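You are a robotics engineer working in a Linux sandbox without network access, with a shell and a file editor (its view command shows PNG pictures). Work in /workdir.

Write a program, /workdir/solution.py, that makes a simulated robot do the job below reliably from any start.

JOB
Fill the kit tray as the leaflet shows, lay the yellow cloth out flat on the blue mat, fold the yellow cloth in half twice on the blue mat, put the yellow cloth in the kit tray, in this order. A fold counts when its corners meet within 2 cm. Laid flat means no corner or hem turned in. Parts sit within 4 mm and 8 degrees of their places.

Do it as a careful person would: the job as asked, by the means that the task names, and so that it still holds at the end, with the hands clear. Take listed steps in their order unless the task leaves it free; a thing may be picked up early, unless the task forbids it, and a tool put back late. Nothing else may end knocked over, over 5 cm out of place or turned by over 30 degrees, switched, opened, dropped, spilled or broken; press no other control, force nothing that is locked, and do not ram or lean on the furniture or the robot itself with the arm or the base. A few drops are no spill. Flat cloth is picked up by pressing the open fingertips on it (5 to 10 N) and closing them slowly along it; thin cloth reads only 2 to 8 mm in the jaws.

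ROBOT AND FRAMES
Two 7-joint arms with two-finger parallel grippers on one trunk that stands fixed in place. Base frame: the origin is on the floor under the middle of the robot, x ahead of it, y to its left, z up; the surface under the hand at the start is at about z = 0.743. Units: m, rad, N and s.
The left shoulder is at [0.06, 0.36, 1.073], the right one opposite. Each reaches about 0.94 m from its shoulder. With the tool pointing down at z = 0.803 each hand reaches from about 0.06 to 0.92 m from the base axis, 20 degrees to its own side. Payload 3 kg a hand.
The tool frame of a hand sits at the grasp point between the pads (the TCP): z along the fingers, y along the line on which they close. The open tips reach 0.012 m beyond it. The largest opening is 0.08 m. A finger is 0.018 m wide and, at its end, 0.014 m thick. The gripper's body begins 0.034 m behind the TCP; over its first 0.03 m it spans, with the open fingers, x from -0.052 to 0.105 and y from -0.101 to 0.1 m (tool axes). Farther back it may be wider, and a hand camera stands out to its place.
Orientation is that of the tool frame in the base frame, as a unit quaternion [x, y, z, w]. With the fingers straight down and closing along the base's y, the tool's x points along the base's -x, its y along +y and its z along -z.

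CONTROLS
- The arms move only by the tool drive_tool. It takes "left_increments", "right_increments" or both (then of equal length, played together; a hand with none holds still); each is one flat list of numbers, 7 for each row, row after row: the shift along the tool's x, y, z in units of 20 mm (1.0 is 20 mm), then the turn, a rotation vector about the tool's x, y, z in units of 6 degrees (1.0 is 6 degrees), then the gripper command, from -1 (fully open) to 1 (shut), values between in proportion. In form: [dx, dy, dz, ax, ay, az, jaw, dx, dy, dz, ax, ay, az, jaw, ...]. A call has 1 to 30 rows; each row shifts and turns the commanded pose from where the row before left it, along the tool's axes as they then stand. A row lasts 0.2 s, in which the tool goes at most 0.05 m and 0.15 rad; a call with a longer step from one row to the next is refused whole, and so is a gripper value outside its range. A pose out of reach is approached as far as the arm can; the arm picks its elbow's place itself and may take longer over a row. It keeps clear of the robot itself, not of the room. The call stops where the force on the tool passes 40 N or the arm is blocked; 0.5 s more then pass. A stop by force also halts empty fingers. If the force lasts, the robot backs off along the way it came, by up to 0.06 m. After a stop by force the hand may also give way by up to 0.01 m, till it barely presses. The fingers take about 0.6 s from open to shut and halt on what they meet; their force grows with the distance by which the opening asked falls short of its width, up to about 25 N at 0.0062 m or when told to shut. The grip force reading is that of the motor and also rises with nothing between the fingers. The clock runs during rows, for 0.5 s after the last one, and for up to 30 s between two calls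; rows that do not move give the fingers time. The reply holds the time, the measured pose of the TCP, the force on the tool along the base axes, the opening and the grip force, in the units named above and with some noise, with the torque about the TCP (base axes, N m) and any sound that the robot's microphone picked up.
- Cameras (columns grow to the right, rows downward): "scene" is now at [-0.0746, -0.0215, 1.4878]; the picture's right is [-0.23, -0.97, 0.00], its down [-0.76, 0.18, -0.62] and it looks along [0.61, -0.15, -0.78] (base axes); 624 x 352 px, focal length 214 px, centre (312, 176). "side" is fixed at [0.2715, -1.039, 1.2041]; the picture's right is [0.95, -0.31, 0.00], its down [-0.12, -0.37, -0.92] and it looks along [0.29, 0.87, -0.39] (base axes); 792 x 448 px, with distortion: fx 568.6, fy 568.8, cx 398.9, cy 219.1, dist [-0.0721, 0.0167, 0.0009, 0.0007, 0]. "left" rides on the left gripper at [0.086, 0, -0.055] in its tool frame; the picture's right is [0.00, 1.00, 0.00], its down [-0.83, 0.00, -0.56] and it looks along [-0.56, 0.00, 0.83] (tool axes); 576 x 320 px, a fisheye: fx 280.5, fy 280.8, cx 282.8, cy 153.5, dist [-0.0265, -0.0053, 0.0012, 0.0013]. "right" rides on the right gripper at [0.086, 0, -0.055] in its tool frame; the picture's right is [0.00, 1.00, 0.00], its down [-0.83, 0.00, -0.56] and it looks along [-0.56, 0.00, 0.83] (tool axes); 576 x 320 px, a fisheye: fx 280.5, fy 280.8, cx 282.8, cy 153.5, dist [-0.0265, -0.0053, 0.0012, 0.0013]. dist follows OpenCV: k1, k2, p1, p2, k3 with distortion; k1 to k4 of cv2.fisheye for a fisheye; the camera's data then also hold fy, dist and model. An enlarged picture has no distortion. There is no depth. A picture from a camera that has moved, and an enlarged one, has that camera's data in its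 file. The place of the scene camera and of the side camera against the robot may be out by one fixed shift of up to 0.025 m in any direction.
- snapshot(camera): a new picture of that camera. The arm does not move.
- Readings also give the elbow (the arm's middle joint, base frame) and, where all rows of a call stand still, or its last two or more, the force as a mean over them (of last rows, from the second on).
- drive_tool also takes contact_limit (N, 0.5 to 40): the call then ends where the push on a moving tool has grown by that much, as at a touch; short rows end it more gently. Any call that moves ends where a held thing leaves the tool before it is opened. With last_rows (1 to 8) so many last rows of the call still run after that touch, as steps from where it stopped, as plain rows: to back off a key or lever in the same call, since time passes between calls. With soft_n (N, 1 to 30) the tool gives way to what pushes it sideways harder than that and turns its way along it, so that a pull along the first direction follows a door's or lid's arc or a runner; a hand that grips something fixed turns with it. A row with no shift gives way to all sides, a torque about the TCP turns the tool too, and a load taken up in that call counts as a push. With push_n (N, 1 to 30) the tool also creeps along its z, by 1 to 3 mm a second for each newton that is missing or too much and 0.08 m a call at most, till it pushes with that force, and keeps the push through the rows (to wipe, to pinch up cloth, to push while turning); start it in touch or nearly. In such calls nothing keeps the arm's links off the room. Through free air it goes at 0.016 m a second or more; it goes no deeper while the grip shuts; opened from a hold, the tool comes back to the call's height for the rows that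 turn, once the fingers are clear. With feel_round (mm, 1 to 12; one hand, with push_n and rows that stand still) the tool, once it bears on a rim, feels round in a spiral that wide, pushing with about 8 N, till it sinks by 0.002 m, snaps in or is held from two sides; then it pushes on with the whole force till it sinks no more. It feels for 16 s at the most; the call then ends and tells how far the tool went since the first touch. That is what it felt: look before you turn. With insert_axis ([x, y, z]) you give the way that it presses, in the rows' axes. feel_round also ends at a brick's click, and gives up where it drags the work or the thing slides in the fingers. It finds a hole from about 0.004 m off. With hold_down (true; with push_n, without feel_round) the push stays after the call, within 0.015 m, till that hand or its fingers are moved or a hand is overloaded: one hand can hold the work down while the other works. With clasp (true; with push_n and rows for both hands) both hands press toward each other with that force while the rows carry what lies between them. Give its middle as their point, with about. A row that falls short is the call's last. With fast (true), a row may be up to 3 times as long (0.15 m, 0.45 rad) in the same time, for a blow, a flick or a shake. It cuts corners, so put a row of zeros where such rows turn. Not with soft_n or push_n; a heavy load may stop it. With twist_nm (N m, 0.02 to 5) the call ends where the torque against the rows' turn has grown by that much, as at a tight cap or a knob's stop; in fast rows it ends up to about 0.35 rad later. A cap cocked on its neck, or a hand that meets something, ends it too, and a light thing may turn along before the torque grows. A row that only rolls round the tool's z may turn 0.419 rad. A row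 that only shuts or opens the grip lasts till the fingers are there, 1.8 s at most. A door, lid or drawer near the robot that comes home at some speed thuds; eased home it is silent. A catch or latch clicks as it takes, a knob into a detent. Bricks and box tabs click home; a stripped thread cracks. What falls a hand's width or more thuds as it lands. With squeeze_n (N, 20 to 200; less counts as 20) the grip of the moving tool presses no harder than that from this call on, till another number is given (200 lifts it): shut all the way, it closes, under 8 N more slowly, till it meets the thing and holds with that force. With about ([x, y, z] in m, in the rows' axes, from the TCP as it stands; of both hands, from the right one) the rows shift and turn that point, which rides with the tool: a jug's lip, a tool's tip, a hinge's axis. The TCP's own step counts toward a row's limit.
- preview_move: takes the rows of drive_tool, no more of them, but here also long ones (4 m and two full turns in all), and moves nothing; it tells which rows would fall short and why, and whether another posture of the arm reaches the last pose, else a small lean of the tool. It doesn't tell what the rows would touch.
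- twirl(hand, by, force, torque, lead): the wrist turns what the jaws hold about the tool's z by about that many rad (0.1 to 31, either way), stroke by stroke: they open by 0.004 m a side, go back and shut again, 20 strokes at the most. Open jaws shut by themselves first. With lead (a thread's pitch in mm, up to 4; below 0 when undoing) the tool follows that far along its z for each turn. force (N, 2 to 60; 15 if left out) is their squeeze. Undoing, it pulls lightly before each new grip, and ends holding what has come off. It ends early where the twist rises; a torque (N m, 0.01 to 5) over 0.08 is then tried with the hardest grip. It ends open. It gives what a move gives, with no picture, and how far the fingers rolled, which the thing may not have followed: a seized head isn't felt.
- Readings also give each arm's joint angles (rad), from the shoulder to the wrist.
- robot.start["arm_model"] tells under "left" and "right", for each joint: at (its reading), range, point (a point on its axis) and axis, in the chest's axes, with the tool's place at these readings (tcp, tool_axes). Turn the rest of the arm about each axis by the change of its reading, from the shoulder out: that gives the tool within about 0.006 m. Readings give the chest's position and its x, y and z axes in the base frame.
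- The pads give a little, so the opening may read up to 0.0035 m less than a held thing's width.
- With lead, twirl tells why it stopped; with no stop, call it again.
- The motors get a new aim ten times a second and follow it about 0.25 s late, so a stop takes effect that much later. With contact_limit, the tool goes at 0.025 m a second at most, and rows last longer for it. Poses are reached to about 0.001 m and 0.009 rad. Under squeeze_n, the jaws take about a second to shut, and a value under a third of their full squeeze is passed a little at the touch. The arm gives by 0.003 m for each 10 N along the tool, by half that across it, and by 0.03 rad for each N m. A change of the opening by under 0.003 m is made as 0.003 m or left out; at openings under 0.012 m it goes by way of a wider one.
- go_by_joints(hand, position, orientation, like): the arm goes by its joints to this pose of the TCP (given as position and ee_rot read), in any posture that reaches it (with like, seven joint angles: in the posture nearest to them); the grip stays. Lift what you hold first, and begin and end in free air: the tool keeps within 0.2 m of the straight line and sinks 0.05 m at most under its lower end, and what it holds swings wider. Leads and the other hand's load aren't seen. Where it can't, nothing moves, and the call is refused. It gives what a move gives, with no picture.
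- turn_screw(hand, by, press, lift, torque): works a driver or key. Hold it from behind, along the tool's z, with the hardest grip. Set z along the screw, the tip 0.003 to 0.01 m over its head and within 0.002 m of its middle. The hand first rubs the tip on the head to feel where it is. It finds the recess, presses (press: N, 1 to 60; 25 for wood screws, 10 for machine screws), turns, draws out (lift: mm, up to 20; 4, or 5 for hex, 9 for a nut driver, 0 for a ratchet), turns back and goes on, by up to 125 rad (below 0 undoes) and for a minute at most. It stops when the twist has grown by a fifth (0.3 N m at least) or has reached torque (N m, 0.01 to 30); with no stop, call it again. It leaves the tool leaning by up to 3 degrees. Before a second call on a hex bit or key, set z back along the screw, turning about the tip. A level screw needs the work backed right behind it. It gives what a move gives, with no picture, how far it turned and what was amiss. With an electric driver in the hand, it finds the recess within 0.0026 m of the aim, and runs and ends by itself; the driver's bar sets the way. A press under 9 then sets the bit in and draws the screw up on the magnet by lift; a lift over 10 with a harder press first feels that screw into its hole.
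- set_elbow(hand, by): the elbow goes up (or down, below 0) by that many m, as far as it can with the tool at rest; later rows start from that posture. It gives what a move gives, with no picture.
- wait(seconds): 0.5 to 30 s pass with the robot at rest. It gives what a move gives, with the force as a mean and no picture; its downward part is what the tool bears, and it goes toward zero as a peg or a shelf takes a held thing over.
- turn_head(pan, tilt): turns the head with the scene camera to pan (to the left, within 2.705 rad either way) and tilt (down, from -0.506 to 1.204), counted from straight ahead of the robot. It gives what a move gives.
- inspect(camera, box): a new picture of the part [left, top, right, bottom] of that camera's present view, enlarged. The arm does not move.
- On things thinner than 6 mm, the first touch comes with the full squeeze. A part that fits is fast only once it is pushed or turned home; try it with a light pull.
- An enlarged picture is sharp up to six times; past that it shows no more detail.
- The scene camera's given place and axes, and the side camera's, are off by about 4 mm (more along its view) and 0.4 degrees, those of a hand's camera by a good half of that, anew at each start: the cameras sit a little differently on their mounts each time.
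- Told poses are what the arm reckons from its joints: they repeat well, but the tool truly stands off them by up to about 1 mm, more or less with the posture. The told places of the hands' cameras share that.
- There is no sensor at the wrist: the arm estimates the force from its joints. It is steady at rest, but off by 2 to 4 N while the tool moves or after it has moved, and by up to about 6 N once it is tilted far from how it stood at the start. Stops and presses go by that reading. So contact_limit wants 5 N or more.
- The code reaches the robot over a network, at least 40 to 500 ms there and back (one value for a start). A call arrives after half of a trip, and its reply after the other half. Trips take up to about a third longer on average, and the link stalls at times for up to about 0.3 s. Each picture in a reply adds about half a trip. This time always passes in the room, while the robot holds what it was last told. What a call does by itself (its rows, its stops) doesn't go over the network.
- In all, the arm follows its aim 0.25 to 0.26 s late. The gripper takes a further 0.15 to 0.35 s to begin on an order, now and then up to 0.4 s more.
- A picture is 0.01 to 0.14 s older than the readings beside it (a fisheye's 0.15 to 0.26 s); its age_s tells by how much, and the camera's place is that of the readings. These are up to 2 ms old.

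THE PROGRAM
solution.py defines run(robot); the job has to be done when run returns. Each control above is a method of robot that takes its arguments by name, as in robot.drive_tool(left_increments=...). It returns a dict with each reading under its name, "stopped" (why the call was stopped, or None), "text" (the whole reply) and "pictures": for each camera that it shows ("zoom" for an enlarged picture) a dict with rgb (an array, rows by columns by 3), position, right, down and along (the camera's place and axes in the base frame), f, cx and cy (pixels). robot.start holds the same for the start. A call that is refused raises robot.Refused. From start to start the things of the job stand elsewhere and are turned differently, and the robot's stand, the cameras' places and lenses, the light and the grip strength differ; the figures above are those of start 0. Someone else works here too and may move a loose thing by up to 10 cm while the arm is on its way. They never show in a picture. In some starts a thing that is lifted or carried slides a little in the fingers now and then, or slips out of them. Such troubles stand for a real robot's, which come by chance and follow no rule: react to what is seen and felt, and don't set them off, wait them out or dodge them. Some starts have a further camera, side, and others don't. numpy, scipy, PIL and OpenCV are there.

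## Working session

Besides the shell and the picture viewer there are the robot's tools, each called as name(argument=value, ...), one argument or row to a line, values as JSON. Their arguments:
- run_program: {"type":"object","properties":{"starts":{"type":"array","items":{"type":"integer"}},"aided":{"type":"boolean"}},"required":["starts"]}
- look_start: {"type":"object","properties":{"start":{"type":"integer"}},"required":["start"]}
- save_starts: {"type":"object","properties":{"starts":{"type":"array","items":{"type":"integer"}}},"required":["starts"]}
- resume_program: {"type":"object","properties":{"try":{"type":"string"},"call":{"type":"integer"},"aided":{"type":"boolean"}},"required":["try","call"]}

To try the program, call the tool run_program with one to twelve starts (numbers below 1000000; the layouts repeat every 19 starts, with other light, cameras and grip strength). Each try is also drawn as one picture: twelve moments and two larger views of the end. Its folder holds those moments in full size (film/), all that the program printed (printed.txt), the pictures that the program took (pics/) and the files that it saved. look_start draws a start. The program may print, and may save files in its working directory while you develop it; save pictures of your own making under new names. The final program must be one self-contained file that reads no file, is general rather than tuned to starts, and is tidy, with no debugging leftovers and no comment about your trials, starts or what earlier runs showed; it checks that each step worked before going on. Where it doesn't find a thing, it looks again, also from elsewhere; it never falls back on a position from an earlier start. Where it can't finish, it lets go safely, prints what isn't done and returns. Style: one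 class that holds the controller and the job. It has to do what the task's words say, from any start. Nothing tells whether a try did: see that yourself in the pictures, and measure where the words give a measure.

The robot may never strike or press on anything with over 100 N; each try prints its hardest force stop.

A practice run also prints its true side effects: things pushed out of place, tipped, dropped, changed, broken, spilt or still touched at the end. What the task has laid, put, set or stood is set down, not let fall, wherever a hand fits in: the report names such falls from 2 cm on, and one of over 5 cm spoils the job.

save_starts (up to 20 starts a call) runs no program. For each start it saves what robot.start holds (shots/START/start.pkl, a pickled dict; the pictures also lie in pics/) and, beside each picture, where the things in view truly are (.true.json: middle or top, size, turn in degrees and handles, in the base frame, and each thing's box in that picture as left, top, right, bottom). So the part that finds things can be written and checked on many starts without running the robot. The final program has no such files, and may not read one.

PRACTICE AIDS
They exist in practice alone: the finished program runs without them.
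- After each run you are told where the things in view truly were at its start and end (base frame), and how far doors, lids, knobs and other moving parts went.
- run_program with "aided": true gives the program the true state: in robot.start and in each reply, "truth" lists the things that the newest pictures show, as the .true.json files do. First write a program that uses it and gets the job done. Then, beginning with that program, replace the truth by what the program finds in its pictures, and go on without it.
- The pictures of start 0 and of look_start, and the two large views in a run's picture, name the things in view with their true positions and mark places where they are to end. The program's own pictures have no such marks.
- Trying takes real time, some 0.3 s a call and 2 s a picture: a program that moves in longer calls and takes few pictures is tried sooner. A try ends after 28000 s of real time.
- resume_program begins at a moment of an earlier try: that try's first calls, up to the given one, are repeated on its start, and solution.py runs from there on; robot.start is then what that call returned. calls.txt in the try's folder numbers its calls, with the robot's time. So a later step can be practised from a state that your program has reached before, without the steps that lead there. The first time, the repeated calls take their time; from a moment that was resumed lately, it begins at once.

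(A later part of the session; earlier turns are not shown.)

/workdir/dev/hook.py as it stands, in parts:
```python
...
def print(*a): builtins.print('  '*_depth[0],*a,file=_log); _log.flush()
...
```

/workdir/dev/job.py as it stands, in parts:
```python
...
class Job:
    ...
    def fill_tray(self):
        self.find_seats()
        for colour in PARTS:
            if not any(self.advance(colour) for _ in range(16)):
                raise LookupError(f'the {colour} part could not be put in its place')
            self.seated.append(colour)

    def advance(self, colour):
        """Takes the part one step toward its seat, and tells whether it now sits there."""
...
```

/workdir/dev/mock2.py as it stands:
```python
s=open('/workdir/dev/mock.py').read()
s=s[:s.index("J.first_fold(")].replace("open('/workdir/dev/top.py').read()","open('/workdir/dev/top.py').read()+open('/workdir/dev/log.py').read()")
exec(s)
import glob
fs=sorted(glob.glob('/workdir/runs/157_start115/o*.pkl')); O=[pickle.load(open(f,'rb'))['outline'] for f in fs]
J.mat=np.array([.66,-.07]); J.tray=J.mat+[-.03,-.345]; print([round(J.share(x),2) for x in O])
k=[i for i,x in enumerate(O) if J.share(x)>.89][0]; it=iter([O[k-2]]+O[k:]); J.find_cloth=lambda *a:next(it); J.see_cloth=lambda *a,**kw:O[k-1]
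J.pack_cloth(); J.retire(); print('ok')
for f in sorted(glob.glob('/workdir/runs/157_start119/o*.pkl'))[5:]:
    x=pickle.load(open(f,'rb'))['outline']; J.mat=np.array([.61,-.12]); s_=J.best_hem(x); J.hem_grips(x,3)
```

run_program(
  starts=[128],
  aided=false,
)

```text
start 128: the program ran to its end; ended at 410 s after 193 calls; force stops 0; side effects: none; picture: runs/162_start128/film.png
truly, at the start (base frame, m): green service fuse middle [0.336, 0.154, 0.765], turned 149.0 degrees; red service fuse middle [0.287, 0.209, 0.765], turned -110.0 degrees; blue service fuse middle [0.436, 0.285, 0.765], turned -32.0 degrees; yellow service fuse middle [0.267, 0.127, 0.765], turned 150.0 degrees; purple tape roll middle [0.411, 0.202, 0.749], turned -94.0 degrees; yellow cloth middle [0.586, 0.233, 0.759], its own corners [[0.638, 0.33, 0.741], [0.594, 0.263, 0.74], [0.512, 0.119, 0.741], [0.492, 0.223, 0.741]], 24% lying open; blue mat top [0.46, -0.12, 0.743], turned -90.0 degrees; kit tray top [0.39, -0.465, 0.744], turned -90.0 degrees; service kit leaflet middle [0.838, -0.327, 0.873], turned -79.0 degrees; kit tray middle [0.43, -0.465, 0.76], turned -90.0 degrees
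truly, at the end (base frame, m): green service fuse middle [0.54, -0.378, 0.769], turned 164.0 degrees; red service fuse middle [0.54, -0.412, 0.769], turned -106.0 degrees; blue service fuse middle [0.54, -0.446, 0.769], turned -18.0 degrees; yellow service fuse middle [0.539, -0.48, 0.769], turned 173.0 degrees; purple tape roll middle [0.539, -0.538, 0.771], turned -82.0 degrees; yellow cloth middle [0.451, 0.299, 0.751], its own corners [[0.51, 0.396, 0.741], [0.47, 0.28, 0.762], [0.432, 0.119, 0.741], [0.446, 0.262, 0.744]], 30% lying open; blue mat top [0.46, -0.12, 0.743], turned -90.0 degrees; kit tray top [0.39, -0.465, 0.744], turned -90.0 degrees; kit tray middle [0.43, -0.465, 0.76], turned -90.0 degrees
t73 r66 c36 insert (yellow) -> True 
t77 r70 c38 is_seated (yellow) -> True 
t77 r70 c38 advance (yellow) -> True 
t103 r90 c50 advance (blue) -> False 
STOP 61 stopped in row 3 (right hand): the held thing left the tool; the comma
t128 r106 c63 advance (blue) -> False 
t142 r118 c71 advance (blue) -> False 
t176 r153 c88 stand_up (blue [0.359 0.002] 70) -> None 
t176 r153 c88 advance (blue) -> False 
t210 r186 c107 insert (blue) -> True 
t214 r192 c109 is_seated (blue) -> True 
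t214 r192 c109 advance (blue) -> True 
t249 r218 c126 insert (red) -> True 
t253 r221 c128 is_seated (red) -> True 
t253 r221 c128 advance (red) -> True 
t288 r243 c145 insert (green) -> True 
t292 r246 c147 is_seated (green) -> True 
t292 r246 c147 advance (green) -> True 
t324 r267 c163 insert (purple) -> True 
t328 r270 c165 is_seated (purple) -> True 
t328 r270 c165 advance (purple) -> True 
t328 r270 c165 fill_tray () -> None 
t345 r279 c174 is_flat ([[0.579 0.212] share 0.21] 0.0000) -> False w 0.1324 l 0.2393 full 0.604 miss [ 5. 45. 30. 30.] sides [ 67. 237.  46. 223.] diag [239. 234.]
STOP 176 stopped in row 12 (left hand): the held thing left the tool; the comma
t365 r323 c179 pinch (left) -> True [0.0035, 0.08]
t373 r346 c182 trail () -> True 
Not done: lay out, fold and stow the cloth; check the tray (time limit of this test).
```

```bash
cd /workdir; sed 's/> 5500/> 215/' dev/log.py > dev/log_short.py; cat dev/job.py dev/cloth.py dev/top.py dev/log_short.py > solution.py; python3 -m py_compile solution.py
```

```text
(no output)
```

resume_program(
  try="161_start128",
  call=29,
  aided=false,
)

```text
start 128: the program ran to its end; ended at 256 s after 93 calls; force stops 0; side effects: none; picture: runs/163_start128/film.png
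truly, at the start (base frame, m): green service fuse middle [0.336, 0.154, 0.765], turned 149.0 degrees; red service fuse middle [0.287, 0.209, 0.765], turned -110.0 degrees; blue service fuse middle [0.436, 0.285, 0.765], turned -32.0 degrees; yellow service fuse middle [0.267, 0.127, 0.765], turned 150.0 degrees; purple tape roll middle [0.411, 0.202, 0.749], turned -94.0 degrees; yellow cloth middle [0.586, 0.233, 0.759], its own corners [[0.638, 0.33, 0.741], [0.594, 0.263, 0.74], [0.512, 0.119, 0.741], [0.492, 0.223, 0.741]], 24% lying open; blue mat top [0.46, -0.12, 0.743], turned -90.0 degrees; kit tray top [0.39, -0.465, 0.744], turned -90.0 degrees; service kit leaflet middle [0.838, -0.327, 0.873], turned -79.0 degrees; kit tray middle [0.43, -0.465, 0.76], turned -90.0 degrees
truly, at the end (base frame, m): green service fuse middle [0.506, -0.069, 0.768], turned 148.0 degrees; red service fuse middle [0.287, 0.209, 0.765], turned -110.0 degrees; blue service fuse middle [0.436, 0.285, 0.765], turned -32.0 degrees; yellow service fuse middle [0.391, -0.103, 0.754], turned 9.0 degrees; purple tape roll middle [0.411, 0.202, 0.749], turned -94.0 degrees; yellow cloth middle [0.586, 0.233, 0.759], its own corners [[0.638, 0.33, 0.741], [0.594, 0.263, 0.74], [0.512, 0.119, 0.741], [0.492, 0.223, 0.741]], 24% lying open; blue mat top [0.46, -0.12, 0.743], turned -90.0 degrees; kit tray top [0.39, -0.465, 0.744], turned -90.0 degrees; kit tray middle [0.43, -0.465, 0.76], turned -90.0 degrees
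t137 r104 c37 put_aside (right green) -> None 
t137 r104 c37 advance (yellow) -> False 
t171 r136 c51 lay_ready (right yellow [0.302 0.141] 320) -> None 
t171 r136 c51 advance (yellow) -> False 
STOP 61 stopped in row 3 (right hand): the held thing left the tool; the comma
t191 r156 c63 stand_up (yellow [ 0.348 -0.035] 90) -> None 
t191 r156 c63 advance (yellow) -> False 
STOP 75 stopped in row 4 (right hand): the held thing left the tool; the comma
t216 r184 c76 insert (yellow) -> False 
t216 r184 c76 advance (yellow) -> False 
STOP 91 stopped in row 22 (right hand): the held thing left the tool; the comm
Not done: fill the tray; lay out, fold and stow the cloth; check the tray (time limit of this test).
```

```bash
cd /workdir; cat dev/job.py dev/cloth.py dev/top.py > solution.py; python3 -m py_compile solution.py && echo compiled; sed -n 1,64p solution.py; grep -nE "truth|imwrite|open\(|debug|pickle|print\(|#" solution.py; grep -c "^class " solution.py; timeout 60 python3 dev/mock2.py 2>&1 | tail -5
```

```text
compiled
"""Fills the kit tray, lays the cloth flat, folds it twice and puts it in the tray."""
import time

import cv2
import numpy as np
from scipy.spatial.transform import Rotation

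PATIENCE = 25000
HANDS = ('left', 'right')
SHOULDER = {'left': np.array([0.06, 0.36]), 'right': np.array([0.06, -0.36])}
EASY_YAW = {'left': -65, 'right': 50}
CAMERA_PLACE = np.array([0.086, 0.0, -0.055])
CAMERA_AXIS = np.array([-0.56, 0.0, 0.83])
CLOSE_BOX = (173, 43, 393, 263)
CLOTH_BOX = (110, 0, 456, 250)
ARCH_BOX = (163, 60, 403, 300)
CLOSE = 0.19
STRAIGHT_DOWN = -34
TIPS = 0.012

TABLE, MAT, TRAY_FLOOR, RACK, RIM, POST = 0.740, 0.743, 0.744, 0.762, 0.780, 0.778
FUSES = ('yellow', 'blue', 'red', 'green')
TAPE = 'purple'
PARTS = FUSES + (TAPE,)
MAT_SIDES, TRAY_SIDES = (0.42, 0.40), (0.308, 0.228)
TABLE_EDGE = 0.24
CARRY, CARRY_STEP = 0.797, 0.025
SIDE = 0.30
CLOTH_TOP = MAT + 0.002
TOUCH = 0.7565
SWING = ((0.14, 1), (0.55, 1), (0.96, 1), (0.65, 0.79), (0.38, 0.38), (0.14, 0.12), (0.07, 0.08), (0, 0.06), (0, 0.03), (0, 0))
TRAIL = ((0, 0.42), (0.12, 0.385), (0.24, 0.32), (0.35, 0.23), (0.44, 0.125), (0.51, 0.04), (0.56, 0.018))
UNROLL = ((3, 0.05), (2, 0.05), (1.6, 0.3), (1.1, 0.6), (0.3, 0.55), (0.3, 0.1))
BITE, PLEAT, EDGE, LAYER = 0.039, 0.046, 0.011, 0.0012
TWO_LAYERS, FOUR_LAYERS, JAMMED = 0.0021, 0.0024, 0.006
TURNED_IN = np.array([0.0075, 0.01, 0.01, 0.0075])
STROKE = ((0.005, 0), (0.02, 0.005), (0.032, 0.002))
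DRAPE = ((0.215, 0.165, 0), (0.215, 0.136, 0), (0.125, 0.107, 0), (0.055, 0.06, 0), (0.015, 0.023, 0), (0, 0.008, 0))
LEANING = ((0.25, 0.165, 0), (0.25, 0.13, 1), (0.1, 0.08, 1), (0.05, 0.04, 1), (0.018, 0.018, 0.8), (0, 0.008, 0))
OVER_RIM = ((0.19, 0.068, 0), (0.12, 0.068, 0), (0.05, 0.052, 0), (0.01, 0.018, 0), (0, 0.008, 0))
CLOTH_PLACE, FREE = -0.04, 0.108
STRIP_TURN = -38
RELAY = np.array([-0.1, 0.08])
FUSE_RADIUS, FUSE_HEIGHT, FUSE_GRIP = 0.011, 0.050, 0.034
TAPE_RADIUS, TAPE_HEIGHT = 0.028, 0.019
GRIP = {**dict.fromkeys(FUSES, FUSE_GRIP), TAPE: 0.020}

# hue, half range of the hue, least saturation; in pictures balanced on the table top
COLOURS = {'yellow': (45, 15, 0.54), 'red': (3, 16, 0.42), 'green': (128, 36, 0.30),
           'blue': (219, 22, 0.22), 'purple': (280, 28, 0.28)}
TABLE_COLOUR = np.array([1.0, 0.883, 0.68])


class Job:
    """The controller of both arms, the picture analysis and the steps of the job."""

    def __init__(self, robot):
        self.robot = robot
        self.state = dict(robot.start)
        self.deadline = time.monotonic() + PATIENCE
        self.aim, self.opening = {}, {}
        for hand in HANDS:
            self.settle(hand, True)
            self.opening[hand] = self.width(hand) if self.width(hand) > 0.012 else 0.0
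48:# hue, half range of the hue, least saturation; in pictures balanced on the table top
71:    # ------------------------------------------------------------------ geometry
95:    # ------------------------------------------------------------------ controller
208:    # ------------------------------------------------------------------ pictures
286:    # ------------------------------------------------------------------ finding things
463:    # ------------------------------------------------------------------ the kit
669:    # ------------------------------------------------------------------ seeing the cloth
749:    # ------------------------------------------------------------------ handling the cloth
937:    # ------------------------------------------------------------------ laying the cloth flat
1117:    # ------------------------------------------------------------------ folding and stowing
1365:            print('The folds did not hold; the cloth is laid out again.')
1367:    # ------------------------------------------------------------------ the whole job
1398:            print(f'Not done: {"; ".join(steps)} ({trouble}).')
1402:            print(f'Not done: take the hands clear ({trouble}).')
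1
t221 r0 c101 stow ([[ 0.567 -0.041] share 0.24]) -> None 
t229 r0 c104 pat ([[ 0.589 -0.402] share 0.24] -90) -> None 
t229 r0 c104 is_folded ([[ 0.587 -0.401] share 0.24] 2 0.0040) -> True w 0.1499 l 0.1536 full 0.955 miss [2. 0. 1. 4.] sides [144. 146. 143. 145.] diag [206. 203.]
t229 r0 c104 fold_and_stow ([[ 0.629 -0.063] share 0.95]) -> True 
ok
```

```bash
cd /workdir; python3 - <<'E'
s=open('dev/job.py').read()
def rep(a,b):
    global s
    assert s.count(a)==1,(a,s.count(a)); s=s.replace(a,b)
rep("self.advance(colour) for _ in range(16)","self.advance(colour) for _ in range(30)")
rep("PATIENCE = 25000\n","PATIENCE = 25000  # seconds after which the cloth is not laid out again\n")
open('dev/job.py','w').write(s)
E
timeout 60 python3 dev/mock2.py 2>&1 | tail -1
cat dev/job.py dev/cloth.py dev/top.py > solution.py; python3 -m py_compile solution.py && python3 -c "import solution; print(solution.PATIENCE, solution.run, hasattr(solution,'_wrap'))"; grep -n -A4 "def holds_cloth" solution.py; grep -nE "truth|imwrite|open\(|debug|pickle|_T0" solution.py; tail -4 solution.py; diff dev/job_161.py dev/job.py
python3 - <<'E'
import numpy as np, itertools
C={130:[[0.467,-0.29,0.748],[0.473,-0.285,0.751],[0.465,-0.285,0.755],[0.468,-0.291,0.755]],131:[[0.317,-0.383,0.745],[0.319,-0.384,0.745],[0.317,-0.387,0.745],[0.325,-0.382,0.749]],133:[[0.467,-0.38,0.747],[0.475,-0.384,0.754],[0.467,-0.387,0.745],[0.469,-0.382,0.745]],134:[[0.525,-0.326,0.746],[0.526,-0.328,0.75],[0.52,-0.331,0.745],[0.536,-0.344,0.752]],135:[[0.377,-0.279,0.749],[0.38,-0.281,0.745],[0.382,-0.278,0.747],[0.379,-0.277,0.746]],136:[[0.47,-0.281,0.746],[0.475,-0.287,0.745],[0.472,-0.284,0.75],[0.478,-0.279,0.753]]}
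for k,v in C.items(): print(k, round(1000*max(np.linalg.norm(np.subtract(a,b)) for a,b in itertools.combinations(v,2)),1))
E
for s in 126 127 128 129 130 131 132 133 134 135 136 137; do echo $s left-tool $(grep -c "held thing left" runs/161_start$s/printed.txt) stand_up $(grep -c "stand_up" runs/161_start$s/printed.txt) $(grep "is_flat.*-> True" runs/161_start$s/printed.txt | tail -1 | grep -o "diag.*"); done
```

```text
ok
25000 <function run at 0x7f9f8a398220> False
762:    def holds_cloth(self, *hands):
763-        return all(self.opening[hand] == 0 and 0.0008 < self.width(hand) < 0.014 for hand in hands)
764-
765-    def pair(self, middle, apart, z, direction=90):
766-        """A leg for both hands side by side; direction is the way from the right one to the left one."""


def run(robot):
    Job(robot).work()
8c8
< PATIENCE = 25000
---
> PATIENCE = 25000  # seconds after which the cloth is not laid out again
474c474
<             if not any(self.advance(colour) for _ in range(16)):
---
>             if not any(self.advance(colour) for _ in range(30)):
489c489,491
<             neighbours = [other for other, place in self.parts.items() if np.linalg.norm(place - spot) < 0.045]
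---
>             ready = hand == 'right' and np.linalg.norm(spot - self.mat - RELAY) < 0.08 and 55 < direction < 125
>             room = 0.12 if ready else 0.045
>             neighbours = [other for other, place in self.parts.items() if np.linalg.norm(place - spot) < room]
493c495
<             elif hand == 'right' and np.linalg.norm(spot - self.mat - RELAY) < 0.08 and 55 < direction < 125:
---
>             elif ready:
504c506
<         """Takes a part that stands in the way to the mat."""
---
>         """Takes a part that stands in the way to the mat, clear of the place where fuses are stood up."""
507c509
<             self.set_down(hand, colour, GRIP[colour])
---
>             self.set_down(hand, colour, GRIP[colour], ((0.15, -0.03), (0.15, -0.09), (0.15, 0.03)))
593c595
<     def set_down(self, hand, colour, grip, **pose):
---
>     def set_down(self, hand, colour, grip, offsets=((0, 0), (0, -0.07), (0.06, -0.03)), **pose):
595c597
<         spots = [self.mat + RELAY + offset for offset in ((0, 0), (0, -0.07), (0.06, -0.03))]
---
>         spots = [self.mat + RELAY + offset for offset in offsets]
130 8.9
131 10.2
133 12.4
134 21.9
135 5.5
136 11.7
126 left-tool 4 stand_up 0 diag [405. 410.]
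127 left-tool 4 stand_up 1 diag [406. 413.]
128 left-tool 1 stand_up 13
129 left-tool 5 stand_up 2 diag [403. 415.]
130 left-tool 0 stand_up 0 diag [408. 403.]
131 left-tool 8 stand_up 8 diag [412. 406.]
132 left-tool 0 stand_up 0
133 left-tool 0 stand_up 0 diag [411. 405.]
134 left-tool 1 stand_up 0 diag [418. 406.]
135 left-tool 0 stand_up 0 diag [404. 406.]
136 left-tool 0 stand_up 0 diag [403. 413.]
137 left-tool 1 stand_up 0 diag [406. 415.]
```

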